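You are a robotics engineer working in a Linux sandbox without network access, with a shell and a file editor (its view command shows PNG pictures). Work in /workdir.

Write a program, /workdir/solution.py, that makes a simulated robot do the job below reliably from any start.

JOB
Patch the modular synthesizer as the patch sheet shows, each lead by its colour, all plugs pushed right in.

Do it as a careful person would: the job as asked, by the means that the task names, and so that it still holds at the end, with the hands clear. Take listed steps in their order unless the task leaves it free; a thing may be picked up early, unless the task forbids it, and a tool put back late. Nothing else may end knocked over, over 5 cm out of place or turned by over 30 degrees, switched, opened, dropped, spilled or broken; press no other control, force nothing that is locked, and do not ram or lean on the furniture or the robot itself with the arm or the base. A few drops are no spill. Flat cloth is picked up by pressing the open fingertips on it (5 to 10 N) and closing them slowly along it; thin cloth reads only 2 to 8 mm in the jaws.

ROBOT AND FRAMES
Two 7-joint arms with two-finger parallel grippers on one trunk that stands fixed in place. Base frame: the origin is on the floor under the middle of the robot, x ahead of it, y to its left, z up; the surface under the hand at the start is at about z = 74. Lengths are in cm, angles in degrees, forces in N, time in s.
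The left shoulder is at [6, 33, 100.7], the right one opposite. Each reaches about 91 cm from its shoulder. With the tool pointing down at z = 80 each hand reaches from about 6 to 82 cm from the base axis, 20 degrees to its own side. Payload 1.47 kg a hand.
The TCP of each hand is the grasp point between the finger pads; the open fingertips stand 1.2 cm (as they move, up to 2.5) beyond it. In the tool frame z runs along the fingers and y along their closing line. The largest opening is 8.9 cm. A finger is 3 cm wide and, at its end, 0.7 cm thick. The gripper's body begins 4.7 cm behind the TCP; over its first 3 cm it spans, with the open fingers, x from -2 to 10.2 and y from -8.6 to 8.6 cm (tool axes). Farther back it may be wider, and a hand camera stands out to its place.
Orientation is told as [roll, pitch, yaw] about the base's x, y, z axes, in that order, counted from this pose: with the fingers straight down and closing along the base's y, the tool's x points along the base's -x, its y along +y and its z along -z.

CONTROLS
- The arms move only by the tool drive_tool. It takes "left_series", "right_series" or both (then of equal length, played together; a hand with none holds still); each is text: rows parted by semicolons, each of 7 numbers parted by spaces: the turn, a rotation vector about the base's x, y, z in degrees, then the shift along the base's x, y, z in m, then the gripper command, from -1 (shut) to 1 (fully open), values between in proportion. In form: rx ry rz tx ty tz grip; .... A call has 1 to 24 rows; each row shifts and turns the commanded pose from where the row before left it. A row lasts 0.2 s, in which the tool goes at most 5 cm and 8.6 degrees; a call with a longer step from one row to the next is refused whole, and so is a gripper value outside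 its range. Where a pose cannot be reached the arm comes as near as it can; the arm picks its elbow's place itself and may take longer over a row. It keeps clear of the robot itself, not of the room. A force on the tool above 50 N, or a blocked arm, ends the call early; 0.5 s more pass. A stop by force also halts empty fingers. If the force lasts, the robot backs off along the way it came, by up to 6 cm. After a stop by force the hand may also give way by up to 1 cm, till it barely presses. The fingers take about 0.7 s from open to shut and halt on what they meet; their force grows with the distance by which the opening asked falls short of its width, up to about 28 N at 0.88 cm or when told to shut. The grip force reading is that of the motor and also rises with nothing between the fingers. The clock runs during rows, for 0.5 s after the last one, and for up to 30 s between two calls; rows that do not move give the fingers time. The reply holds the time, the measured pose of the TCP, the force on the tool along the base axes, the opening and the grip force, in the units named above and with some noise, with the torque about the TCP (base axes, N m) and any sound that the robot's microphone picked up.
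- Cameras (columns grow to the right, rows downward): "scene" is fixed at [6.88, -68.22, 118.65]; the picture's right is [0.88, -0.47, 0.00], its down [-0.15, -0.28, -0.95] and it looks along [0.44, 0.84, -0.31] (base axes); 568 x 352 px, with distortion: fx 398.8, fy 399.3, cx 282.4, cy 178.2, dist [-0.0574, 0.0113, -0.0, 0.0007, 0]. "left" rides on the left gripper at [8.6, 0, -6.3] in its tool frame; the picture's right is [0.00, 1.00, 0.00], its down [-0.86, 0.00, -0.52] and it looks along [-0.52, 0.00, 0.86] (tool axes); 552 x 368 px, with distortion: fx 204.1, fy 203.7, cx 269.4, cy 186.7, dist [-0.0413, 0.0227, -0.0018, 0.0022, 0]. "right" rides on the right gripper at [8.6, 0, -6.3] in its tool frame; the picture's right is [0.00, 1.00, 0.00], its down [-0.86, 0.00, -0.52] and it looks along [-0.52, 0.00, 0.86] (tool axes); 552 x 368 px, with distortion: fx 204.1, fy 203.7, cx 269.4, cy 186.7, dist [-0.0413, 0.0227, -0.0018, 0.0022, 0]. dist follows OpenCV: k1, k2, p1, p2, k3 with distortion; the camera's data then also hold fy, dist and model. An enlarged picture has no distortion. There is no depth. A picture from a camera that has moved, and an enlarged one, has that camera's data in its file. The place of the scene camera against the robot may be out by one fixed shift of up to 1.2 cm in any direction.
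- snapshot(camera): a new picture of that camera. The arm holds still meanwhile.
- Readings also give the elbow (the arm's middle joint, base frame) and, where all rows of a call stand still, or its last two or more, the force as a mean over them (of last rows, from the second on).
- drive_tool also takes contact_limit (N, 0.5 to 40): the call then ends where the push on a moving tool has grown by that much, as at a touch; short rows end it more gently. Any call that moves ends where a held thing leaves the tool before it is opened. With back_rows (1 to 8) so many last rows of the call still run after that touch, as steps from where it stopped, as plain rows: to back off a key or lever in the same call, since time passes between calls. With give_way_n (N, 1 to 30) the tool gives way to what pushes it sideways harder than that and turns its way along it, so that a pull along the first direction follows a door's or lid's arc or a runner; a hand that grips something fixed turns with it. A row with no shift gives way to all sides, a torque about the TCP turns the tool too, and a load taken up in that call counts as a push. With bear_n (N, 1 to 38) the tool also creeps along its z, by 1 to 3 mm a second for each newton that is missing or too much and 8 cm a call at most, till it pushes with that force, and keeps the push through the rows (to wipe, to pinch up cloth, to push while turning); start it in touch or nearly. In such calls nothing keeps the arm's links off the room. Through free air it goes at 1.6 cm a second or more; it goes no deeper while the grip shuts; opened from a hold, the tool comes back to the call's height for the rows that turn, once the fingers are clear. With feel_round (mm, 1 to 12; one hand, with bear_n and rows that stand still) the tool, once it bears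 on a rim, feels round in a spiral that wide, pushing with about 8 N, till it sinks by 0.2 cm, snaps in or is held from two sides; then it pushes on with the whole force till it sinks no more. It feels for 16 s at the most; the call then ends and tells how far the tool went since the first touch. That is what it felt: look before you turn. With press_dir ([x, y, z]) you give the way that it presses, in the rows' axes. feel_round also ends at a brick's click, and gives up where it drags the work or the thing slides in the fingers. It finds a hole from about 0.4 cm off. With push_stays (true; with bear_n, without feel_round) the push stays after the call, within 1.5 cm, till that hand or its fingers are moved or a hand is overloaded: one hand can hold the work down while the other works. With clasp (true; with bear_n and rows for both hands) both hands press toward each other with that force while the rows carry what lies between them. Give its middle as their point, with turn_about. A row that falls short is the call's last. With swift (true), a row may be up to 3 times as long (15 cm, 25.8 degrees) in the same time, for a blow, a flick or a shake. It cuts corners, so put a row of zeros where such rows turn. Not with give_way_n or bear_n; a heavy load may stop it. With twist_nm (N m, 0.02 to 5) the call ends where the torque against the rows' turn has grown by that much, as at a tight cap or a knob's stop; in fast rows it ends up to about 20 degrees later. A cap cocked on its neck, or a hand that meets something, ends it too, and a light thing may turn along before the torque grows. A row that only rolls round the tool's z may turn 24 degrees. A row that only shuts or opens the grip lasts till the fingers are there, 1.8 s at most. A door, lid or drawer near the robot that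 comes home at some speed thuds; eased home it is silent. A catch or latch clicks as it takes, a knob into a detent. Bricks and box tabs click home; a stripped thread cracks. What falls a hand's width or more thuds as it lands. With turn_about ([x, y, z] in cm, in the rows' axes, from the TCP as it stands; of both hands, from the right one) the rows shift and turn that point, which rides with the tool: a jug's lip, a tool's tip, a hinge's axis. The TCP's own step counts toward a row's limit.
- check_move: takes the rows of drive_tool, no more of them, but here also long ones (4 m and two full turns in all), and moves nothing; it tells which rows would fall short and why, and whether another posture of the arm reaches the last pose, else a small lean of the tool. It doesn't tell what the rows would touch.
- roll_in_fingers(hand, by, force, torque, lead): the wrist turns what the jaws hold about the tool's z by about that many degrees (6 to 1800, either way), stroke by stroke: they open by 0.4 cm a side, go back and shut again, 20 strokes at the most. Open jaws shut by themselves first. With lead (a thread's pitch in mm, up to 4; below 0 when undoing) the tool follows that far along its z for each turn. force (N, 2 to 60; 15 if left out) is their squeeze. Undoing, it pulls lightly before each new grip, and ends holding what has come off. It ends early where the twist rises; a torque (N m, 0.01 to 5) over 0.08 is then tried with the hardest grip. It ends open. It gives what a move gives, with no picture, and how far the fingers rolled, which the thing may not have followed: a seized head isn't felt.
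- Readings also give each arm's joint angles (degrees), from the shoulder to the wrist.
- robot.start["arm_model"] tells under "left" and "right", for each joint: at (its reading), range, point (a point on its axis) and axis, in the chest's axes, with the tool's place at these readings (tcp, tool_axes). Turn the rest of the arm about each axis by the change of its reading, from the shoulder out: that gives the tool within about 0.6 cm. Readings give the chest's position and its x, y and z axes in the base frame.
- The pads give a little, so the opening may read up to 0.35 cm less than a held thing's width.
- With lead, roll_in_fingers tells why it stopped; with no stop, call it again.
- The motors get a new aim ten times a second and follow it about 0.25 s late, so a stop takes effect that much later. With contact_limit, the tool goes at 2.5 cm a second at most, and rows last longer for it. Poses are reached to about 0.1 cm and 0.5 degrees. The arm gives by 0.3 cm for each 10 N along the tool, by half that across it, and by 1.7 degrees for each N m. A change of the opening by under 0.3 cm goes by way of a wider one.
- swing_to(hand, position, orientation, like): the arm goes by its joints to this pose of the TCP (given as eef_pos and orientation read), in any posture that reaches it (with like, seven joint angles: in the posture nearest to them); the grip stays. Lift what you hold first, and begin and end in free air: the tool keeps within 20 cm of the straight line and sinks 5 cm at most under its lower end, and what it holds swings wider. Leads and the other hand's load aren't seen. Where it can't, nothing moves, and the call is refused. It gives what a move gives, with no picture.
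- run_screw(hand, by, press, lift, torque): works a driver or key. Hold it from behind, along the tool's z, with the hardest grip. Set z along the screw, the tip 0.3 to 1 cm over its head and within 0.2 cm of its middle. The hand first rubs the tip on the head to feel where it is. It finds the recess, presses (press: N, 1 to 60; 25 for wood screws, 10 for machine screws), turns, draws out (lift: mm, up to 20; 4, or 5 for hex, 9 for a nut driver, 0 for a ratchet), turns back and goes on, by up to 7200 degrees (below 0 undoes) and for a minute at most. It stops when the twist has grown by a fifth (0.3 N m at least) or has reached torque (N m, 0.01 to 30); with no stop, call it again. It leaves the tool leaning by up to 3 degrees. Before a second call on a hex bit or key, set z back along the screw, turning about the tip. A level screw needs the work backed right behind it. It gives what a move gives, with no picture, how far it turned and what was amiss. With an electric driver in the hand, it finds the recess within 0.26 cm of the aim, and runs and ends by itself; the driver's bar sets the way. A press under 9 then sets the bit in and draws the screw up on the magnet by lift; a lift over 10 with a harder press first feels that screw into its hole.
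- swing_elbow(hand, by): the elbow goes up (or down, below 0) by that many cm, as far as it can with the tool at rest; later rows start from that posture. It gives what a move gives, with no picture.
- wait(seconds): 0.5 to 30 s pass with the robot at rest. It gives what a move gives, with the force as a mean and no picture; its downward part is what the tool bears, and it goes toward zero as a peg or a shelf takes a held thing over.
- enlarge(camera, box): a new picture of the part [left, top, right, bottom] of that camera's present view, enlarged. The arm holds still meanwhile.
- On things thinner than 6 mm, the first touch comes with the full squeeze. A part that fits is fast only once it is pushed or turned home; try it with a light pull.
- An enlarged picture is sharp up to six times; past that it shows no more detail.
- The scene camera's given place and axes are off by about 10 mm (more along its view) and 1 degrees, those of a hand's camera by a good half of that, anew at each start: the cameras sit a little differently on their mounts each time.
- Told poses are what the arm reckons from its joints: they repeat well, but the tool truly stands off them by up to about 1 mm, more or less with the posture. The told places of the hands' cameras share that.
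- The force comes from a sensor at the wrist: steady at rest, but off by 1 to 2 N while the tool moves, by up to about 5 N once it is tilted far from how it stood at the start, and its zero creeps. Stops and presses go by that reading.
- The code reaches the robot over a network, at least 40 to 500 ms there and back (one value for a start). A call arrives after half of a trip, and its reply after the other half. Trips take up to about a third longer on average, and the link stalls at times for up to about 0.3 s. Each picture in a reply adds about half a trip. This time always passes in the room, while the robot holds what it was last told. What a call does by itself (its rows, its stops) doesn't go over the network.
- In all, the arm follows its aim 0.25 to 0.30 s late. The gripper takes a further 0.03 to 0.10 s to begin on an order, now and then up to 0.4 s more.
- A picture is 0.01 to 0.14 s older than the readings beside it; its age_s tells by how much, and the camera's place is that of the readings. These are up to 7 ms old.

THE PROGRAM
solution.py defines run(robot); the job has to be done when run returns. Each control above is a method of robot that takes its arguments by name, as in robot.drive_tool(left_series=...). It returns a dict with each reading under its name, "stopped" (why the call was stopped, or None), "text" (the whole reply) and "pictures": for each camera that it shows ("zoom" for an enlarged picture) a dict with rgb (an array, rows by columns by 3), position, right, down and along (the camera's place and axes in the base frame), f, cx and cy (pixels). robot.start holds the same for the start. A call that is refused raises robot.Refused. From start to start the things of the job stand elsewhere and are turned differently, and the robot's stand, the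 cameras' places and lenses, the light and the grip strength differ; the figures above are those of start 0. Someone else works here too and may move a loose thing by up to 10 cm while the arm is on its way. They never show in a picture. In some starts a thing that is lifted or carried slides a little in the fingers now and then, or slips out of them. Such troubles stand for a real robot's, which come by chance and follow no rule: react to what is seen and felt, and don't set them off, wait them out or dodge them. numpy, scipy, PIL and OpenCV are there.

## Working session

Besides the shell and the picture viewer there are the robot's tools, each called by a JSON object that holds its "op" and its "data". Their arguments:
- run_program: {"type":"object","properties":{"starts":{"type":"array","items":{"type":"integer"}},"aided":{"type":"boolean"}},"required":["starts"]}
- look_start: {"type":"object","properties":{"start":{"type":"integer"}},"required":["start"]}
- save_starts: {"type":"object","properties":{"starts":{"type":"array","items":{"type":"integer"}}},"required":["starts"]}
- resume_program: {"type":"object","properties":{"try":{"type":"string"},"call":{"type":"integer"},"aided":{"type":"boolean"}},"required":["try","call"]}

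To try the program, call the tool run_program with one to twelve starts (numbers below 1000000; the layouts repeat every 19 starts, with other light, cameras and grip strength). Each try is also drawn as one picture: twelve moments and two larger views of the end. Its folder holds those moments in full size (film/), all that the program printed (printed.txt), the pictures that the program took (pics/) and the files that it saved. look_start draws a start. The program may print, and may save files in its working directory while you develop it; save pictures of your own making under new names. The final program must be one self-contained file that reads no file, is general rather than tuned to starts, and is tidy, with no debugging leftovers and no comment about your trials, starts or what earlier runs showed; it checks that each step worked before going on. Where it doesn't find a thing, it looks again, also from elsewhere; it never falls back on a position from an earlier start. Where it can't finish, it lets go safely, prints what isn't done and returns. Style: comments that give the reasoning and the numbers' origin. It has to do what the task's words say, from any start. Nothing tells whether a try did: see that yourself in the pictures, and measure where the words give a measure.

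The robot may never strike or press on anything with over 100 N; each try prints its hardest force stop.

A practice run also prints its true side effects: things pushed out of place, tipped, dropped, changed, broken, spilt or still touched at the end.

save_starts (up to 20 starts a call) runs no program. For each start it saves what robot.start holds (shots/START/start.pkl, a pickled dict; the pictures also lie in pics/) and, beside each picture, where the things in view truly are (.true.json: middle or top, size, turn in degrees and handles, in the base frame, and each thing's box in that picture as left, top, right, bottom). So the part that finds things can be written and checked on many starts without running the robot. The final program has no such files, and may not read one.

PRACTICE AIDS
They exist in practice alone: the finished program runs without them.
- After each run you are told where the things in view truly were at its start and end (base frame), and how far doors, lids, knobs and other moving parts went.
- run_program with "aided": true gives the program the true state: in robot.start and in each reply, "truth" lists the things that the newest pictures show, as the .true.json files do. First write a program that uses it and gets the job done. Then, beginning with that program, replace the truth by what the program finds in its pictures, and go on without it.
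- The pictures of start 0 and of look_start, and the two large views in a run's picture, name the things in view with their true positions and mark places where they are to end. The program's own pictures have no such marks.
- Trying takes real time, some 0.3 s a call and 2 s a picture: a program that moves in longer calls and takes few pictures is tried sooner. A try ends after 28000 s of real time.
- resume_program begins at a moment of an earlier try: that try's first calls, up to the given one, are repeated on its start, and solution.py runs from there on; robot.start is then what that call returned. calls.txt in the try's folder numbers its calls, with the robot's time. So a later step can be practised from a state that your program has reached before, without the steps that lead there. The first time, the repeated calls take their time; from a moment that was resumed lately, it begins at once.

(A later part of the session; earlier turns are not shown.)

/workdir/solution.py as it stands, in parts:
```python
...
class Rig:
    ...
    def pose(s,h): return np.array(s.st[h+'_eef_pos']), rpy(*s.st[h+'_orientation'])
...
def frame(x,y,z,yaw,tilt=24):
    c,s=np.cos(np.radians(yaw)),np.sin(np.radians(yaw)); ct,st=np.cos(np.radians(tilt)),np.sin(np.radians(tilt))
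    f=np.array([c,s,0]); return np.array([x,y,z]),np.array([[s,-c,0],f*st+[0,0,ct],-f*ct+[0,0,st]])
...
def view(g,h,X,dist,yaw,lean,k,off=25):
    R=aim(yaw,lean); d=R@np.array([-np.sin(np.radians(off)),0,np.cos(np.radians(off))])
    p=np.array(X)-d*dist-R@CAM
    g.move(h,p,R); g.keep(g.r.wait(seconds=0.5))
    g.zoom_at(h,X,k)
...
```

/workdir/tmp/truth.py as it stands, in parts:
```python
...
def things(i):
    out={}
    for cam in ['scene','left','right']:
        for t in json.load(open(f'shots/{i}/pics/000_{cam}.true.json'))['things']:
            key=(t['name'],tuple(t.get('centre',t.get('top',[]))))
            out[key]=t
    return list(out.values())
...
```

View /workdir/tmp/m.png

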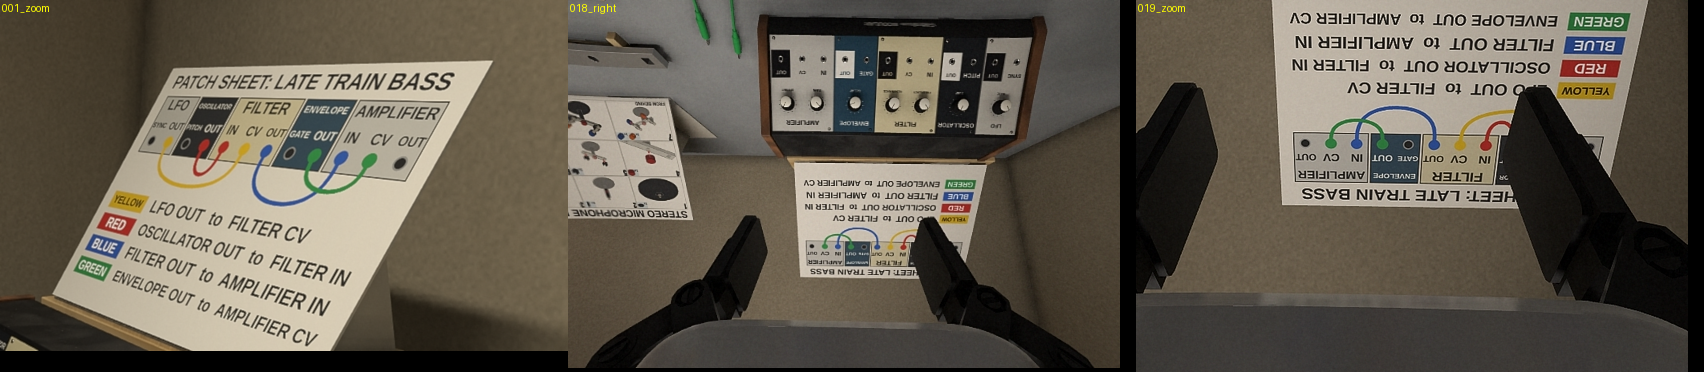

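```bash
cd /workdir
cat > src/p1_geometry.py <<'E'
"""Patch the modular synthesizer as its patch sheet shows.

Lengths are in cm, angles in degrees, forces in N; positions are in the base frame.
"""
import cv2
import numpy as np
from scipy.ndimage import gaussian_filter1d, map_coordinates
from scipy.optimize import least_squares
from scipy.spatial.transform import Rotation

TABLE = 74.0            # from the job's description; every grasp also feels for it
UP = np.array([0.0, 0.0, 1.0])

# The synthesizer, as measured in calibrated pictures. Panel coordinates are
# (s, u, n): to the viewer's right, up the slope, out of the panel; their origin
# is the middle of the row of jacks.
TILT = 24.0             # the panel leans back by this, so the jacks point this far down
JACK_Z = TABLE + 6.11
JACKS = (np.arange(12) - 5.5) * 3.0
PANEL_BOTTOM, PANEL_TOP = -3.03, 9.82
LABEL_HALF, LABEL_BOTTOM, LABEL_TOP = 1.3, -1.15, 2.45     # the patch round each OUT jack
MODULES = ((-18, -12, (200, 200, 200)), (-12, -6, (35, 35, 40)), (-6, 3, (215, 205, 160)),
           (3, 9, (40, 85, 110)), (9, 18, (205, 205, 205)))  # from, to, colour
CASE_HALF, CASE_FRONT, CASE_BACK, CASE_TOP = 19.8, 2.3, 14.5, TABLE + 16.2
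KNOB_U, KNOB_RADIUS, KNOB_HEIGHT = 6.0, 1.0, 1.6

# A plug, as distances behind the tip of its pin, and its radii.
PIN, SHOULDER, TAIL = 1.4, 4.2, 5.25
BODY_R, NECK_R, TAIL_R, CABLE_R = 0.535, 0.39, 0.29, 0.18

# The hand, in its tool frame.
CAMERA = np.array([8.6, 0.0, -6.3])
HEEL = np.array([1.5, 0.0, 2.49])     # the nearly shut fingertips' corner on the camera's side
FULL_OPENING = 8.89

COLOURS = ("yellow", "red", "blue", "green")


def unit(v):
    return v / np.linalg.norm(v, axis=-1, keepdims=True)


def turn(vector):
    """Rotation matrix of a rotation vector in degrees."""
    return cv2.Rodrigues(np.radians(np.asarray(vector, float)))[0]


def turn_between(a, b):
    """Rotation vector in degrees that takes the orientation a to b."""
    return Rotation.from_matrix(b @ a.T).as_rotvec(degrees=True)


def direction(yaw, dip=0.0):
    """Unit vector with that heading, pointing `dip` below the horizontal."""
    yaw, dip = np.radians([yaw, dip])
    return np.array([np.cos(yaw) * np.cos(dip), np.sin(yaw) * np.cos(dip), -np.sin(dip)])


def heading(v):
    return np.degrees(np.arctan2(v[1], v[0]))


FINGERS_DOWN = np.diag([-1.0, 1.0, -1.0])


def attitude(yaw, lean):
    """Tool axes with the fingertips swung forward by `lean`, the camera behind them."""
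    return turn([0, 0, yaw]) @ turn([0, -lean, 0]) @ FINGERS_DOWN


class Board:
    """An upright plane that leans back: the panel or the sheet."""

    def __init__(self, origin, yaw, tilt, roll=0.0):
        self.origin, self.yaw, self.tilt = np.array(origin, float), yaw, tilt
        self.ahead = direction(yaw)
        normal, right = -direction(yaw, tilt), direction(yaw - 90)
        self.axes = np.array([right, np.cross(normal, right), normal]) @ turn(normal * roll).T
        self.right, self.normal = self.axes[0], self.axes[2]

    def at(self, s, u=0.0, n=0.0):
        return self.origin + np.stack(np.broadcast_arrays(s, u, n), -1) @ self.axes

    def local(self, points):
        return (points - self.origin) @ self.axes.T


class View:
    """A picture and its camera's pose. `mount` corrects the told pose: a shift and a
    rotation vector, both in the camera's own axes."""

    def __init__(self, picture, mount=np.zeros(6)):
        self.picture, self.rgb, self.f = picture, picture["rgb"], picture["f"]
        told = np.array([picture["right"], picture["down"], picture["along"]], float)
        self.eye = np.asarray(picture["position"], float) + mount[:3] @ told
        self.axes = turn(mount[3:]) @ told

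    def project(self, points):
        p, q = self.picture, (points - self.eye) @ self.axes.T
        depth = np.maximum(q[..., 2], 1e-3)
        x, y = q[..., 0] / depth, q[..., 1] / depth
        if "dist" in p:
            k1, k2, p1, p2, k3 = p["dist"]
            r2 = np.minimum(x * x + y * y, 4.0)     # the model only holds inside the picture
            radial = 1 + r2 * (k1 + r2 * (k2 + r2 * k3))
            x, y = (x * radial + 2 * p1 * x * y + p2 * (r2 + 2 * x * x),
                    y * radial + p1 * (r2 + 2 * y * y) + 2 * p2 * x * y)
        return np.stack([p["f"] * x + p["cx"], p.get("fy", p["f"]) * y + p["cy"]], -1)

    def inside(self, pixels):
        rows, columns = self.rgb.shape[:2]
        return ((pixels >= 0) & (pixels <= [columns - 1, rows - 1])).all(-1)

    def resample(self, image, grid):
        """The image as it falls on a 2-D grid of points; zero outside the picture."""
        pixels = np.clip(self.project(grid), -9, 9999).astype(np.float32)
        return cv2.remap(image, pixels[..., 0], pixels[..., 1], cv2.INTER_LINEAR)
E
cat > src/p2_boards.py <<'E'


# ---------------------------------------------------------------------------- edges

class Edges:
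    """Where a model's edges really are in a picture.

    Each edge is a point with a tangent and a direction toward its inner side. The
    image (one or several channels) is searched across it for the steepest change, with
    `falling` only for one that falls from the inner side outward. `reach` is how far
    to search and `span` how far to average along the edge, in cm at the edge's distance.
    """

    def __init__(self, view, image, points, tangents, inward, reach, span, falling=True):
        pixels = view.project(points)
        along = unit(view.project(points + 0.01 * tangents) - pixels + 1e-9)
        normal = along[:, ::-1] * [1, -1]
        normal *= -np.sign(((view.project(points + 0.01 * inward) - pixels) * normal).sum(1))[:, None]
        scale = view.f / np.maximum((points - view.eye) @ view.axes[2], 1.0)
        across, beside = np.linspace(-reach, reach, 41), np.linspace(-span, span, 5)
        grid = pixels[:, None, None] + scale[:, None, None, None] * (
            normal[:, None, None] * across[:, None, None] + along[:, None, None] * beside[:, None])
        profile = np.stack([map_coordinates(channel, [grid[..., 1], grid[..., 0]], order=1).mean(2)
                            for channel in np.moveaxis(np.atleast_3d(image), 2, 0)], -1)
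        slope = gaussian_filter1d(profile, 2.0, axis=1, order=1, mode="nearest")
        slope = -slope[..., 0] if falling else np.linalg.norm(slope, axis=-1)
        rows, peak = np.arange(len(points)), slope[:, 2:-2].argmax(1) + 2
        a, b, c = (slope[rows, peak + k] for k in (-1, 0, 1))
        shift = np.clip(0.5 * (a - c) / np.minimum(a - 2 * b + c, -1e-9), -1, 1)
        offset = across[peak] + shift * (across[1] - across[0])
        self.inner = profile[rows, np.maximum(peak - 8, 0)]
        self.outer = profile[rows, np.minimum(peak + 8, 40)]
        self.in_view = view.inside(grid).all((1, 2))
        self.ok = self.in_view & (peak > 2) & (peak < 38)
        self.seen = pixels + normal * (offset * scale)[:, None]
        self.gauge = normal / scale[:, None]

    def misses(self, view, points):
        """By how many cm the points miss the edges that were found."""
        return ((view.project(points) - self.seen) * self.gauge).sum(1)[self.ok]


# ---------------------------------------------------------------------------- panel

def panel_marks():
    """Short pieces of the panel's light/dark borders, as rows of (s, u), the tangent,
    and the direction to the light side. Modules are 0.04 narrower a side than their slots."""
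    marks = []
    for left, right in ((-18, -12), (-6, 3), (9, 18)):
        for u in (-2.0, 3.3, 4.3, 8.2, 9.2):
            marks += [(left + 0.04, u, 0, 1, 1, 0), (right - 0.04, u, 0, 1, -1, 0)]
        marks += [(left + 0.04, u, 0, 1, 1, 0) for u in (-0.5, 0.7, 1.9)]
        for s in np.arange(left + 0.75, right, 1.5):
            marks += [(s, PANEL_BOTTOM, 1, 0, 0, 1), (s, PANEL_TOP, 1, 0, 0, -1)]
    for _, right, colour in MODULES:
        s, light = right - 1.5, 1 if colour[0] < 128 else -1
        marks += [(s - LABEL_HALF, u, 0, 1, light, 0) for u in (-0.5, 0.7, 1.9)]
        for side in (-0.7, 0.7):
            marks += [(s + side, LABEL_BOTTOM, 1, 0, 0, light), (s + side, LABEL_TOP, 1, 0, 0, -light)]
    return np.array(marks, float)


MARKS = panel_marks()


def mark_points(panel):
    return panel.at(MARKS[:, 0], MARKS[:, 1])


def panel_edges(view, panel, reach):
    # Blur mixes light, not grey levels: with the gamma undone, it does not shift an edge.
    light = ((view.rgb / 255.0) ** 2.2).mean(2)
    edges = Edges(view, light, mark_points(panel), MARKS[:, 2:4] @ panel.axes[:2],
                  MARKS[:, 4:6] @ panel.axes[:2], reach, 0.3)
    edges.ok &= edges.inner[:, 0] > 2.0 * edges.outer[:, 0] + 0.002
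    return edges


def fit_panel(view, panel, reaches=(1.2, 0.7, 0.35)):
    """The panel's pose in this one view, starting from `panel`; None if it is not there."""
    start = np.r_[panel.origin, panel.yaw, TILT, 0.0]
    slack = np.array([2.0, 2.0, 1.0, 3.0, 0.7, 0.7])       # it stands level on the table
    x = start
    for reach in reaches:
        edges = panel_edges(view, Board(x[:3], *x[3:]), reach)
        if edges.ok.sum() < 12:
            return None

        def errors(x):
            return np.r_[edges.misses(view, mark_points(Board(x[:3], *x[3:]))),
                         0.05 * (x - start) / slack]

        x = least_squares(errors, x, loss="cauchy", f_scale=reach / 6).x
    good = np.abs(errors(x)[:-6]) < 0.08
    upright = MARKS[edges.ok, 3] == 1
    if min(good[upright].sum(), good[~upright].sum()) < 6 or good.sum() < 0.4 * edges.in_view.sum():
        return None
    return Board(x[:3], *x[3:])


def fit_mount(pictures, panel):
    """How a hand's camera really sits, from pictures of the panel at different yaws and
    leans: only the right mount puts the panel in the same place in all of them.
    Returns the mount and the panel, or None."""
    found = [(p, fit_panel(View(p), panel, (2.0, 1.2, 0.7, 0.35))) for p in pictures]
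    found = [(p, panel_edges(View(p), board, 0.3)) for p, board in found if board is not None]
    if len(found) < 3:
        return None

    def errors(x):
        mount, points, slips = x[:6], mark_points(Board(x[6:9], x[9], TILT)), x[10:].reshape(-1, 6)
        misses = [e.misses(View(p, mount + slip), points) / 0.03 for (p, e), slip in zip(found, slips)]
        # Spreads from the robot's description: the mount, and each single told pose.
        return np.concatenate(misses + [mount / 1.0, (slips / np.repeat([0.04, 0.1], 3)).ravel(),
                                        [(x[8] - JACK_Z) / 0.03]])

    x = np.r_[np.zeros(6), panel.origin, panel.yaw, np.zeros(6 * len(found))]
    x = least_squares(errors, x).x
    x = least_squares(errors, x, loss="soft_l1", f_scale=2.0).x
    return x[:6], Board(x[6:9], x[9], TILT)


def painted(patches, box, cell):
    """A template of coloured rectangles (from s, to s, from u, to u, colour) on black."""
    s, u = np.meshgrid(np.arange(box[0], box[1] + cell / 2, cell / 4),
                       np.arange(box[3], box[2] - cell / 2, -cell / 4))
    image = np.full(s.shape + (3,), 25, np.float32)
    for s0, s1, u0, u1, colour in patches:
        image[(s >= s0) & (s < s1) & (u >= u0) & (u < u1)] = colour
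    return np.ascontiguousarray(cv2.GaussianBlur(image, (0, 0), 2.5)[::4, ::4])


def match_board(view, patches, box, cell, planes, half_s, half_u):
    """Lay the picture on each of the planes and slide the template over it.
    Returns the best correlation and the board that gave it."""
    template = painted(patches, box, cell)
    s = np.arange(box[0] - half_s, box[1] + half_s, cell)
    u = np.arange(box[3] + half_u, box[2] - half_u, -cell)
    image, best = view.rgb.astype(np.float32), (-1.0, None)
    for plane in planes:
        flat = view.resample(image, plane.at(*np.meshgrid(s, u)))
        scores = cv2.matchTemplate(flat + 1e-2 * (s % 1)[:, None].astype(np.float32), template,
                                   cv2.TM_CCOEFF_NORMED)
        _, score, _, (column, row) = cv2.minMaxLoc(scores)
        if score > best[0]:
            best = (score, Board(plane.at(s[column] - box[0], u[row] - box[3]), plane.yaw, plane.tilt))
    return best


def search_panel(view):
    """Look for the panel anywhere on the table ahead: (correlation, board)."""
    patches = [(a, b, PANEL_BOTTOM, PANEL_TOP, colour) for a, b, colour in MODULES]
    patches += [(b - 1.5 - LABEL_HALF, b - 1.5 + LABEL_HALF, LABEL_BOTTOM, LABEL_TOP,
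                 (230,) * 3 if colour[0] < 128 else (30,) * 3) for _, b, colour in MODULES]
    box = (-18.5, 18.5, -4.5, 10.5)
    planes = [Board([x, 0, JACK_Z], yaw, TILT) for x in np.arange(35, 82, 1.5) for yaw in range(-24, 25, 4)]
    _, rough = match_board(view, patches, box, 0.75, planes, 36, 1.5)
    planes = [Board([*(rough.origin + d * rough.ahead)[:2], JACK_Z], rough.yaw + a, TILT)
              for d in np.arange(-3, 3.1, 0.5) for a in range(-3, 4)]
    return match_board(view, patches, box, 0.4, planes, 2, 1.2)
E
cat > build.py <<'E'
import sys,glob,re
mode=sys.argv[1]
txt=''.join(open(f).read() for f in sorted(glob.glob('src/p[0-9]*.py')))
if mode=='final':
    txt=''.join(l for l in txt.splitlines(True) if '#DBG' not in l)
    open('solution.py','w').write(txt)
else:
    open('tmp/sol.py','w').write(txt)
    if mode=='dev': open('solution.py','w').write(txt+open('src/dev.py').read()+(open(sys.argv[2]).read() if len(sys.argv)>2 else ''))
E
python3 build.py lib; cat > tmp/t1.py <<'E'
import sys,time,pickle; sys.path.insert(0,'tmp')
from sol import *; from truth import things
np.set_printoptions(precision=2,suppress=True,linewidth=170)
KS={'amplifier offset':15.6,'amplifier gain':11.4,'envelope decay':6,'filter resonance':.6,'filter frequency':-3.6,'oscillator tune':-9,'lfo rate':-15}
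def true_panel(i):
    K=[t for t in things(i) if 'knob' in t['name']]
    yaw=np.mean([heading(t['axis']) for t in K]); B=Board([0,0,0],yaw,TILT)
    o=np.mean([np.array(t['pivot'])-B.at(KS[t['name'][:-5]],6.0) for t in K],0); return Board(o,yaw,TILT)
if __name__=='__main__':
  for i in range(19):
    d=pickle.load(open(f'shots/{i}/start.pkl','rb')); T=true_panel(i); s=f'{i} {T.origin} {T.yaw:.1f}'
    for c in('scene','left','right'):
        t=time.time(); v=View(d['pictures'][c]); sc,b=search_panel(v); f=fit_panel(v,b)
        s+=f' | {sc:.2f} {(b.origin-T.origin).round(1)} {b.yaw-T.yaw:.0f} {"ok" if f else "--"}'
    print(s,round(time.time()-t,1))
  L=pickle.load(open('runs/005_start0/log.pkl','rb'))
  for use in((3,4,5,10),(14,15,16,21),range(8),range(11,19)):
    t=time.time(); m,b=fit_mount([L[k][1] for k in use],true_panel(0)); print(m,b.origin,b.yaw,time.time()-t)
E
python3 tmp/t1.py
```

```text
0 [50.36 14.68 80.12] -1.9 | 0.83 [-3.2  0.6 -0. ] 1 ok | 0.87 [-0.2  0.7  0.7] 1 ok | 0.90 [ 0.7 -0.  -0.4] -0 ok 0.7
1 [50.77  0.49 80.12] 4.4 | 0.86 [ 2.5  0.7 -0.4] -0 ok | 0.87 [-0.1 -1.2  0.7] -0 ok | 0.88 [-0.6 -0.1 -0.7] -0 ok 0.7
2 [61.63 -1.02 80.12] -1.9 | 0.84 [-1.6 -0.1 -0. ] 1 ok | 0.68 [-0.6 -0.4  0.4] -0 ok | 0.78 [-1.1 -0.1 -0. ] -1 ok 0.7
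3 [53.82 -4.33 80.12] 5.6 | 0.85 [ 1.6 -2.4  0.4] -2 ok | 0.87 [-1.4  0.3  1.1] -1 ok | 0.86 [-0.2  0.3 -0.4] -1 ok 0.6
4 [62.75 -4.17 80.12] -0.6 | 0.88 [ 0.3  0.  -0.4] 1 ok | 0.72 [-1.4  0.8  0.7] 1 ok | 0.75 [-0.5 -0.3 -1.1] 1 ok 0.8
5 [56.5  -2.9  80.12] -1.3 | 0.82 [0.1 2.5 1.1] 0 ok | 0.88 [-0.2  0.2 -0.4] 0 ok | 0.77 [ 0.7 -0.8 -1.1] 0 ok 0.7
6 [53.73 -1.97 80.12] -0.6 | 0.84 [-1.6  2.4  1.1] 2 ok | 0.90 [ 0.  -1.   0.4] -0 ok | 0.87 [-0.4  0.1 -0.4] -1 ok 0.7
7 [55.4   9.13 80.12] -4.4 | 0.79 [1.6 1.7 1.1] 0 ok | 0.88 [-0.4  0.3  0.7] 0 ok | 0.89 [-0.6 -0.5  0.4] 0 ok 0.7
8 [59.09  4.18 80.12] 2.5 | 0.87 [0.1 0.8 0.4] -1 ok | 0.75 [ 0.  -1.2  0.7] -1 ok | 0.73 [-0.5 -0.  -0.7] 0 ok 0.7
9 [52.86 10.59 80.12] 2.5 | 0.79 [-1.7 -5.3 -1.1] -2 ok | 0.88 [-1.2 -0.1  0.7] 0 ok | 0.88 [ 0.4  0.2 -0.4] 0 ok 0.7
10 [60.18  3.2  80.12] -2.5 | 0.81 [1.1 0.4 0.7] 1 ok | 0.77 [ 0.1 -0.3  1.1] -0 ok | 0.81 [-0.3  0.5 -0.4] -0 ok 0.7
11 [59.01 -0.62 80.12] -8.8 | 0.84 [0.4 1.  0.4] -0 ok | 0.89 [-0.9 -0.  -0. ] 1 ok | 0.91 [0.3 0.  0.4] -0 ok 0.7
12 [60.17  8.49 80.12] -6.9 | 0.87 [ 1.6 -0.1  1.1] 1 ok | 0.85 [-0.4 -0.3  0.4] -1 ok | 0.88 [-0.4 -0.7  0.4] -0 ok 0.8
13 [52.43 -0.36 80.12] 1.3 | 0.85 [ 0.9  0.  -0.4] -0 ok | 0.88 [ 0.2 -0.4  0.4] 1 ok | 0.85 [-0.2  0.8  0.4] -0 ok 0.7
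14 [55.02 -1.37 80.12] -7.5 | 0.85 [-1.1 -1.3  1.1] -0 ok | 0.83 [-0.5  0.6 -0.7] -0 ok | 0.86 [-0.1  0.2  1.1] 1 ok 0.6
15 [57.19  3.47 80.12] 0.6 | 0.84 [-2.5 -0.7  0.4] 1 ok | 0.89 [-0.4  0.3  0.7] 0 ok | 0.80 [-0.3  0.3 -0.7] 0 ok 0.7
16 [54.86 -4.   80.12] 0.0 | 0.85 [-2.7  0.2  0.4] 0 ok | 0.86 [0.3 0.3 0.7] 0 ok | 0.88 [ 0.2 -0.2 -0.4] 1 ok 0.6
17 [49.09 -5.76 80.12] -3.1 | 0.81 [-2.5 -2.1  0.7] -1 ok | 0.87 [-0.5  0.2  0.7] 0 ok | 0.90 [ 0.3 -0.2  0.7] -1 ok 0.6
18 [61.53  5.74 80.12] 1.3 | 0.82 [-1.3 -0.4  0.4] -0 ok | 0.87 [ 0.6  0.6 -0.4] -1 ok | 0.87 [-0.3 -0.9 -0. ] -0 ok 0.6
[-0.2  -0.29 -1.38 -0.21  0.08 -0.11] [50.36 14.8  80.11] -1.7780330442915988 0.2503061294555664
[-0.34  0.17  0.18 -0.44  0.43 -0.46] [50.34 14.63 80.13] -2.0182526003954453 0.2544083595275879
[-0.24 -0.3  -1.39 -0.2   0.02 -0.05] [50.36 14.79 80.11] -1.6800256193962313 0.5383377075195312
[-0.33  0.17  0.17 -0.45  0.36 -0.4 ] [50.35 14.68 80.15] -1.9282000053293444 0.557140588760376
```

```bash
cd /workdir; ls; cat build.py; cat src/p1_geometry.py
```

```text
build.py
exp
pics
runs
shots
solution.py
src
start0
tmp
import sys,glob,re
mode=sys.argv[1]
txt=''.join(open(f).read() for f in sorted(glob.glob('src/p[0-9]*.py')))
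if mode=='final':
    txt=''.join(l for l in txt.splitlines(True) if '#DBG' not in l)
    open('solution.py','w').write(txt)
else:
    open('tmp/sol.py','w').write(txt)
    if mode=='dev': open('solution.py','w').write(txt+open('src/dev.py').read()+(open(sys.argv[2]).read() if len(sys.argv)>2 else ''))
"""Patch the modular synthesizer as its patch sheet shows.

Lengths are in cm, angles in degrees, forces in N; positions are in the base frame.
"""
import cv2
import numpy as np
from scipy.ndimage import gaussian_filter1d, map_coordinates
from scipy.optimize import least_squares
from scipy.spatial.transform import Rotation

TABLE = 74.0            # from the job's description; every grasp also feels for it
UP = np.array([0.0, 0.0, 1.0])

# The synthesizer, as measured in calibrated pictures. Panel coordinates are
# (s, u, n): to the viewer's right, up the slope, out of the panel; their origin
# is the middle of the row of jacks.
TILT = 24.0             # the panel leans back by this, so the jacks point this far down
JACK_Z = TABLE + 6.11
JACKS = (np.arange(12) - 5.5) * 3.0
PANEL_BOTTOM, PANEL_TOP = -3.03, 9.82
LABEL_HALF, LABEL_BOTTOM, LABEL_TOP = 1.3, -1.15, 2.45     # the patch round each OUT jack
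MODULES = ((-18, -12, (200, 200, 200)), (-12, -6, (35, 35, 40)), (-6, 3, (215, 205, 160)),
           (3, 9, (40, 85, 110)), (9, 18, (205, 205, 205)))  # from, to, colour
CASE_HALF, CASE_FRONT, CASE_BACK, CASE_TOP = 19.8, 2.3, 14.5, TABLE + 16.2
KNOB_U, KNOB_RADIUS, KNOB_HEIGHT = 6.0, 1.0, 1.6

# A plug, as distances behind the tip of its pin, and its radii.
PIN, SHOULDER, TAIL = 1.4, 4.2, 5.25
BODY_R, NECK_R, TAIL_R, CABLE_R = 0.535, 0.39, 0.29, 0.18

# The hand, in its tool frame.
CAMERA = np.array([8.6, 0.0, -6.3])
HEEL = np.array([1.5, 0.0, 2.49])     # the nearly shut fingertips' corner on the camera's side
FULL_OPENING = 8.89

COLOURS = ("yellow", "red", "blue", "green")


def unit(v):
    return v / np.linalg.norm(v, axis=-1, keepdims=True)


def turn(vector):
    """Rotation matrix of a rotation vector in degrees."""
    return cv2.Rodrigues(np.radians(np.asarray(vector, float)))[0]


def turn_between(a, b):
    """Rotation vector in degrees that takes the orientation a to b."""
    return Rotation.from_matrix(b @ a.T).as_rotvec(degrees=True)


def direction(yaw, dip=0.0):
    """Unit vector with that heading, pointing `dip` below the horizontal."""
    yaw, dip = np.radians([yaw, dip])
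    return np.array([np.cos(yaw) * np.cos(dip), np.sin(yaw) * np.cos(dip), -np.sin(dip)])


def heading(v):
    return np.degrees(np.arctan2(v[1], v[0]))


FINGERS_DOWN = np.diag([-1.0, 1.0, -1.0])


def attitude(yaw, lean):
    """Tool axes with the fingertips swung forward by `lean`, the camera behind them."""
    return turn([0, 0, yaw]) @ turn([0, -lean, 0]) @ FINGERS_DOWN


class Board:
    """An upright plane that leans back: the panel or the sheet."""

    def __init__(self, origin, yaw, tilt, roll=0.0):
        self.origin, self.yaw, self.tilt = np.array(origin, float), yaw, tilt
        self.ahead = direction(yaw)
        normal, right = -direction(yaw, tilt), direction(yaw - 90)
        self.axes = np.array([right, np.cross(normal, right), normal]) @ turn(normal * roll).T
        self.right, self.normal = self.axes[0], self.axes[2]

    def at(self, s, u=0.0, n=0.0):
        return self.origin + np.stack(np.broadcast_arrays(s, u, n), -1) @ self.axes

    def local(self, points):
        return (points - self.origin) @ self.axes.T


class View:
    """A picture and its camera's pose. `mount` corrects the told pose: a shift and a
    rotation vector, both in the camera's own axes."""

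    def __init__(self, picture, mount=np.zeros(6)):
        self.picture, self.rgb, self.f = picture, picture["rgb"], picture["f"]
        told = np.array([picture["right"], picture["down"], picture["along"]], float)
        self.eye = np.asarray(picture["position"], float) + mount[:3] @ told
        self.axes = turn(mount[3:]) @ told

    def project(self, points):
        p, q = self.picture, (points - self.eye) @ self.axes.T
        depth = np.maximum(q[..., 2], 1e-3)
        x, y = q[..., 0] / depth, q[..., 1] / depth
        if "dist" in p:
            k1, k2, p1, p2, k3 = p["dist"]
            r2 = np.minimum(x * x + y * y, 4.0)     # the model only holds inside the picture
            radial = 1 + r2 * (k1 + r2 * (k2 + r2 * k3))
            x, y = (x * radial + 2 * p1 * x * y + p2 * (r2 + 2 * x * x),
                    y * radial + p1 * (r2 + 2 * y * y) + 2 * p2 * x * y)
        return np.stack([p["f"] * x + p["cx"], p.get("fy", p["f"]) * y + p["cy"]], -1)

    def inside(self, pixels):
        rows, columns = self.rgb.shape[:2]
        return ((pixels >= 0) & (pixels <= [columns - 1, rows - 1])).all(-1)

    def resample(self, image, grid):
        """The image as it falls on a 2-D grid of points; zero outside the picture."""
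        pixels = np.clip(self.project(grid), -9, 9999).astype(np.float32)
        return cv2.remap(image, pixels[..., 0], pixels[..., 1], cv2.INTER_LINEAR)
```

```bash
cd /workdir; cat src/p2_boards.py; cat tmp/t1.py; cat tmp/ik.py; cat tmp/truth.py; cat tmp/mont.py
```

```text
# ---------------------------------------------------------------------------- edges

class Edges:
    """Where a model's edges really are in a picture.

    Each edge is a point with a tangent and a direction toward its inner side. The
    image (one or several channels) is searched across it for the steepest change, with
    `falling` only for one that falls from the inner side outward. `reach` is how far
    to search and `span` how far to average along the edge, in cm at the edge's distance.
    """

    def __init__(self, view, image, points, tangents, inward, reach, span, falling=True):
        pixels = view.project(points)
        along = unit(view.project(points + 0.01 * tangents) - pixels + 1e-9)
        normal = along[:, ::-1] * [1, -1]
        normal *= -np.sign(((view.project(points + 0.01 * inward) - pixels) * normal).sum(1))[:, None]
        scale = view.f / np.maximum((points - view.eye) @ view.axes[2], 1.0)
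        across, beside = np.linspace(-reach, reach, 41), np.linspace(-span, span, 5)
        grid = pixels[:, None, None] + scale[:, None, None, None] * (
            normal[:, None, None] * across[:, None, None] + along[:, None, None] * beside[:, None])
        profile = np.stack([map_coordinates(channel, [grid[..., 1], grid[..., 0]], order=1).mean(2)
                            for channel in np.moveaxis(np.atleast_3d(image), 2, 0)], -1)
        slope = gaussian_filter1d(profile, 2.0, axis=1, order=1, mode="nearest")
        slope = -slope[..., 0] if falling else np.linalg.norm(slope, axis=-1)
        rows, peak = np.arange(len(points)), slope[:, 2:-2].argmax(1) + 2
        a, b, c = (slope[rows, peak + k] for k in (-1, 0, 1))
        shift = np.clip(0.5 * (a - c) / np.minimum(a - 2 * b + c, -1e-9), -1, 1)
        offset = across[peak] + shift * (across[1] - across[0])
        self.inner = profile[rows, np.maximum(peak - 8, 0)]
        self.outer = profile[rows, np.minimum(peak + 8, 40)]
        self.in_view = view.inside(grid).all((1, 2))
        self.ok = self.in_view & (peak > 2) & (peak < 38)
        self.seen = pixels + normal * (offset * scale)[:, None]
        self.gauge = normal / scale[:, None]

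    def misses(self, view, points):
        """By how many cm the points miss the edges that were found."""
        return ((view.project(points) - self.seen) * self.gauge).sum(1)[self.ok]


# ---------------------------------------------------------------------------- panel

def panel_marks():
    """Short pieces of the panel's light/dark borders, as rows of (s, u), the tangent,
    and the direction to the light side. Modules are 0.04 narrower a side than their slots."""
    marks = []
    for left, right in ((-18, -12), (-6, 3), (9, 18)):
        for u in (-2.0, 3.3, 4.3, 8.2, 9.2):
            marks += [(left + 0.04, u, 0, 1, 1, 0), (right - 0.04, u, 0, 1, -1, 0)]
        marks += [(left + 0.04, u, 0, 1, 1, 0) for u in (-0.5, 0.7, 1.9)]
        for s in np.arange(left + 0.75, right, 1.5):
            marks += [(s, PANEL_BOTTOM, 1, 0, 0, 1), (s, PANEL_TOP, 1, 0, 0, -1)]
    for _, right, colour in MODULES:
        s, light = right - 1.5, 1 if colour[0] < 128 else -1
        marks += [(s - LABEL_HALF, u, 0, 1, light, 0) for u in (-0.5, 0.7, 1.9)]
        for side in (-0.7, 0.7):
            marks += [(s + side, LABEL_BOTTOM, 1, 0, 0, light), (s + side, LABEL_TOP, 1, 0, 0, -light)]
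    return np.array(marks, float)


MARKS = panel_marks()


def mark_points(panel):
    return panel.at(MARKS[:, 0], MARKS[:, 1])


def panel_edges(view, panel, reach):
    # Blur mixes light, not grey levels: with the gamma undone, it does not shift an edge.
    light = ((view.rgb / 255.0) ** 2.2).mean(2)
    edges = Edges(view, light, mark_points(panel), MARKS[:, 2:4] @ panel.axes[:2],
                  MARKS[:, 4:6] @ panel.axes[:2], reach, 0.3)
    edges.ok &= edges.inner[:, 0] > 2.0 * edges.outer[:, 0] + 0.002
    return edges


def fit_panel(view, panel, reaches=(1.2, 0.7, 0.35)):
    """The panel's pose in this one view, starting from `panel`; None if it is not there."""
    start = np.r_[panel.origin, panel.yaw, TILT, 0.0]
    slack = np.array([2.0, 2.0, 1.0, 3.0, 0.7, 0.7])       # it stands level on the table
    x = start
    for reach in reaches:
        edges = panel_edges(view, Board(x[:3], *x[3:]), reach)
        if edges.ok.sum() < 12:
            return None

        def errors(x):
            return np.r_[edges.misses(view, mark_points(Board(x[:3], *x[3:]))),
                         0.05 * (x - start) / slack]

        x = least_squares(errors, x, loss="cauchy", f_scale=reach / 6).x
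    good = np.abs(errors(x)[:-6]) < 0.08
    upright = MARKS[edges.ok, 3] == 1
    if min(good[upright].sum(), good[~upright].sum()) < 6 or good.sum() < 0.4 * edges.in_view.sum():
        return None
    return Board(x[:3], *x[3:])


def fit_mount(pictures, panel):
    """How a hand's camera really sits, from pictures of the panel at different yaws and
    leans: only the right mount puts the panel in the same place in all of them.
    Returns the mount and the panel, or None."""
    found = [(p, fit_panel(View(p), panel, (2.0, 1.2, 0.7, 0.35))) for p in pictures]
    found = [(p, panel_edges(View(p), board, 0.3)) for p, board in found if board is not None]
    if len(found) < 3:
        return None

    def errors(x):
        mount, points, slips = x[:6], mark_points(Board(x[6:9], x[9], TILT)), x[10:].reshape(-1, 6)
        misses = [e.misses(View(p, mount + slip), points) / 0.03 for (p, e), slip in zip(found, slips)]
        # Spreads from the robot's description: the mount, and each single told pose.
        return np.concatenate(misses + [mount / 1.0, (slips / np.repeat([0.04, 0.1], 3)).ravel(),
                                        [(x[8] - JACK_Z) / 0.03]])

    x = np.r_[np.zeros(6), panel.origin, panel.yaw, np.zeros(6 * len(found))]
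    x = least_squares(errors, x).x
    x = least_squares(errors, x, loss="soft_l1", f_scale=2.0).x
    return x[:6], Board(x[6:9], x[9], TILT)


def painted(patches, box, cell):
    """A template of coloured rectangles (from s, to s, from u, to u, colour) on black."""
    s, u = np.meshgrid(np.arange(box[0], box[1] + cell / 2, cell / 4),
                       np.arange(box[3], box[2] - cell / 2, -cell / 4))
    image = np.full(s.shape + (3,), 25, np.float32)
    for s0, s1, u0, u1, colour in patches:
        image[(s >= s0) & (s < s1) & (u >= u0) & (u < u1)] = colour
    return np.ascontiguousarray(cv2.GaussianBlur(image, (0, 0), 2.5)[::4, ::4])


def match_board(view, patches, box, cell, planes, half_s, half_u):
    """Lay the picture on each of the planes and slide the template over it.
    Returns the best correlation and the board that gave it."""
    template = painted(patches, box, cell)
    s = np.arange(box[0] - half_s, box[1] + half_s, cell)
    u = np.arange(box[3] + half_u, box[2] - half_u, -cell)
    image, best = view.rgb.astype(np.float32), (-1.0, None)
    for plane in planes:
        flat = view.resample(image, plane.at(*np.meshgrid(s, u)))
        scores = cv2.matchTemplate(flat + 1e-2 * (s % 1)[:, None].astype(np.float32), template,
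                                   cv2.TM_CCOEFF_NORMED)
        _, score, _, (column, row) = cv2.minMaxLoc(scores)
        if score > best[0]:
            best = (score, Board(plane.at(s[column] - box[0], u[row] - box[3]), plane.yaw, plane.tilt))
    return best


def search_panel(view):
    """Look for the panel anywhere on the table ahead: (correlation, board)."""
    patches = [(a, b, PANEL_BOTTOM, PANEL_TOP, colour) for a, b, colour in MODULES]
    patches += [(b - 1.5 - LABEL_HALF, b - 1.5 + LABEL_HALF, LABEL_BOTTOM, LABEL_TOP,
                 (230,) * 3 if colour[0] < 128 else (30,) * 3) for _, b, colour in MODULES]
    box = (-18.5, 18.5, -4.5, 10.5)
    planes = [Board([x, 0, JACK_Z], yaw, TILT) for x in np.arange(35, 82, 1.5) for yaw in range(-24, 25, 4)]
    _, rough = match_board(view, patches, box, 0.75, planes, 36, 1.5)
    planes = [Board([*(rough.origin + d * rough.ahead)[:2], JACK_Z], rough.yaw + a, TILT)
              for d in np.arange(-3, 3.1, 0.5) for a in range(-3, 4)]
    return match_board(view, patches, box, 0.4, planes, 2, 1.2)
import sys,time,pickle; sys.path.insert(0,'tmp')
from sol import *; from truth import things
np.set_printoptions(precision=2,suppress=True,linewidth=170)
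KS={'amplifier offset':15.6,'amplifier gain':11.4,'envelope decay':6,'filter resonance':.6,'filter frequency':-3.6,'oscillator tune':-9,'lfo rate':-15}
def true_panel(i):
    K=[t for t in things(i) if 'knob' in t['name']]
    yaw=np.mean([heading(t['axis']) for t in K]); B=Board([0,0,0],yaw,TILT)
    o=np.mean([np.array(t['pivot'])-B.at(KS[t['name'][:-5]],6.0) for t in K],0); return Board(o,yaw,TILT)
if __name__=='__main__':
  for i in range(19):
    d=pickle.load(open(f'shots/{i}/start.pkl','rb')); T=true_panel(i); s=f'{i} {T.origin} {T.yaw:.1f}'
    for c in('scene','left','right'):
        t=time.time(); v=View(d['pictures'][c]); sc,b=search_panel(v); f=fit_panel(v,b)
        s+=f' | {sc:.2f} {(b.origin-T.origin).round(1)} {b.yaw-T.yaw:.0f} {"ok" if f else "--"}'
    print(s,round(time.time()-t,1))
  L=pickle.load(open('runs/005_start0/log.pkl','rb'))
  for use in((3,4,5,10),(14,15,16,21),range(8),range(11,19)):
    t=time.time(); m,b=fit_mount([L[k][1] for k in use],true_panel(0)); print(m,b.origin,b.yaw,time.time()-t)
import pickle,numpy as np,sys
from scipy.spatial.transform import Rotation as Rot
sys.path.insert(0,'exp'); from lib0 import *
d=pickle.load(open('shots/0/start.pkl','rb'))
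def fk(h,q,d=d):
    m=d['arm_model'][h]; R=np.eye(3); t=np.array(d['chest position'],float); pts=[];axs=[]
    for p,a,q0,qq in zip(m['point'],m['axis'],m['at'],q):
        P=R@p+t; A=R@unit(a); pts.append(P); axs.append(A)
        D=Rot.from_rotvec(A*np.radians(qq-q0)).as_matrix(); R=D@R; t=D@(t-P)+P
    return R@m['tcp']+t, R@np.array(m['tool_axes']).T, np.array(pts),np.array(axs)
def follow(h,q,p1,R1,W=np.ones(7),n=20):
    q=np.array(q,float); p0,Ra,_,_=fk(h,q); rv=Rot.from_matrix(R1@Ra.T).as_rotvec()
    for k in range(1,n+1):
        pt=p0+(p1-p0)*k/n; Rt=Rot.from_rotvec(rv*k/n).as_matrix()@Ra
        for it in range(2):
            p,R,P,A=fk(h,q); J=np.vstack([np.cross(A,p-P).T,A.T]); e=np.r_[pt-p,Rot.from_matrix(Rt@R.T).as_rotvec()]
            q+=np.degrees(W*(np.linalg.pinv(J*W)@e))
    return q
if __name__=='__main__':
    L=pickle.load(open('runs/005_start0/log.pkl','rb'))
    np.set_printoptions(precision=1,suppress=True,linewidth=150)
    for h,rng in(('right',range(0,10)),('left',range(11,21))):
        for k in rng:
            a,b=L[k][2],L[k+1][2]
            q=follow(h,a[h+'_joint angles'],np.array(b[h+'_eef_pos']),rpy(*b[h+'_orientation']))
            p,R,P,A=fk(h,b[h+'_joint angles'])
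            print(h,np.array(b[h+'_joint angles']),q-b[h+'_joint angles'],p-b[h+'_eef_pos'],P[3]-b[h+'_elbow'])
    p,R,P,A=fk('left',L[0][2]['left_joint angles']); print(P,A.round(2))
import json,numpy as np,pickle
def things(i):
    out={}
    for cam in ['scene','left','right']:
        for t in json.load(open(f'shots/{i}/pics/000_{cam}.true.json'))['things']:
            key=(t['name'],tuple(t.get('centre',t.get('top',[]))))
            out[key]=t
    return list(out.values())
if __name__=='__main__':
    names=set()
    for i in range(19):
        T=things(i)
        names|={t['name'] for t in T}
        k=[t for t in T if t['name']=='amplifier offset knob'][0]
        d=pickle.load(open(f'shots/{i}/start.pkl','rb'))
        print(i,'knob',k['pivot'],'yaw',round(np.degrees(np.arctan2(k['axis'][1],k['axis'][0]))),'L',d['left_eef_pos'],'R',d['right_eef_pos'],d['chest position'])
        print('   ',' | '.join(f"{t['name'][0]} {t['centre'][0]:.0f},{t['centre'][1]:.0f},{t['yaw']+90:.0f}" for t in sorted(T,key=lambda t:t['name']) if 'mini plug' in t['name']))
    print(names)
    for t in things(4):
        if 'plug' not in t['name'] and 'lead' not in t['name']: print({k:v for k,v in t.items() if k in('name','centre','size','yaw','pivot','top')})
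import sys
from PIL import Image, ImageDraw
# usage: mont.py out cols scale files...
out,cols,sc=sys.argv[1],int(sys.argv[2]),float(sys.argv[3]); fs=sys.argv[4:]
ims=[Image.open(f).convert('RGB') for f in fs]
w=int(max(i.width for i in ims)*sc); h=int(max(i.height for i in ims)*sc)
W=Image.new('RGB',(w*cols,h*((len(ims)+cols-1)//cols)))
for k,(im,f) in enumerate(zip(ims,fs)):
    im=im.resize((int(im.width*sc),int(im.height*sc)),Image.LANCZOS); ImageDraw.Draw(im).text((2,2),f.split('/')[-1][:-4],fill=(255,255,0))
    W.paste(im,((k%cols)*w,(k//cols)*h))
W.save(out)
```

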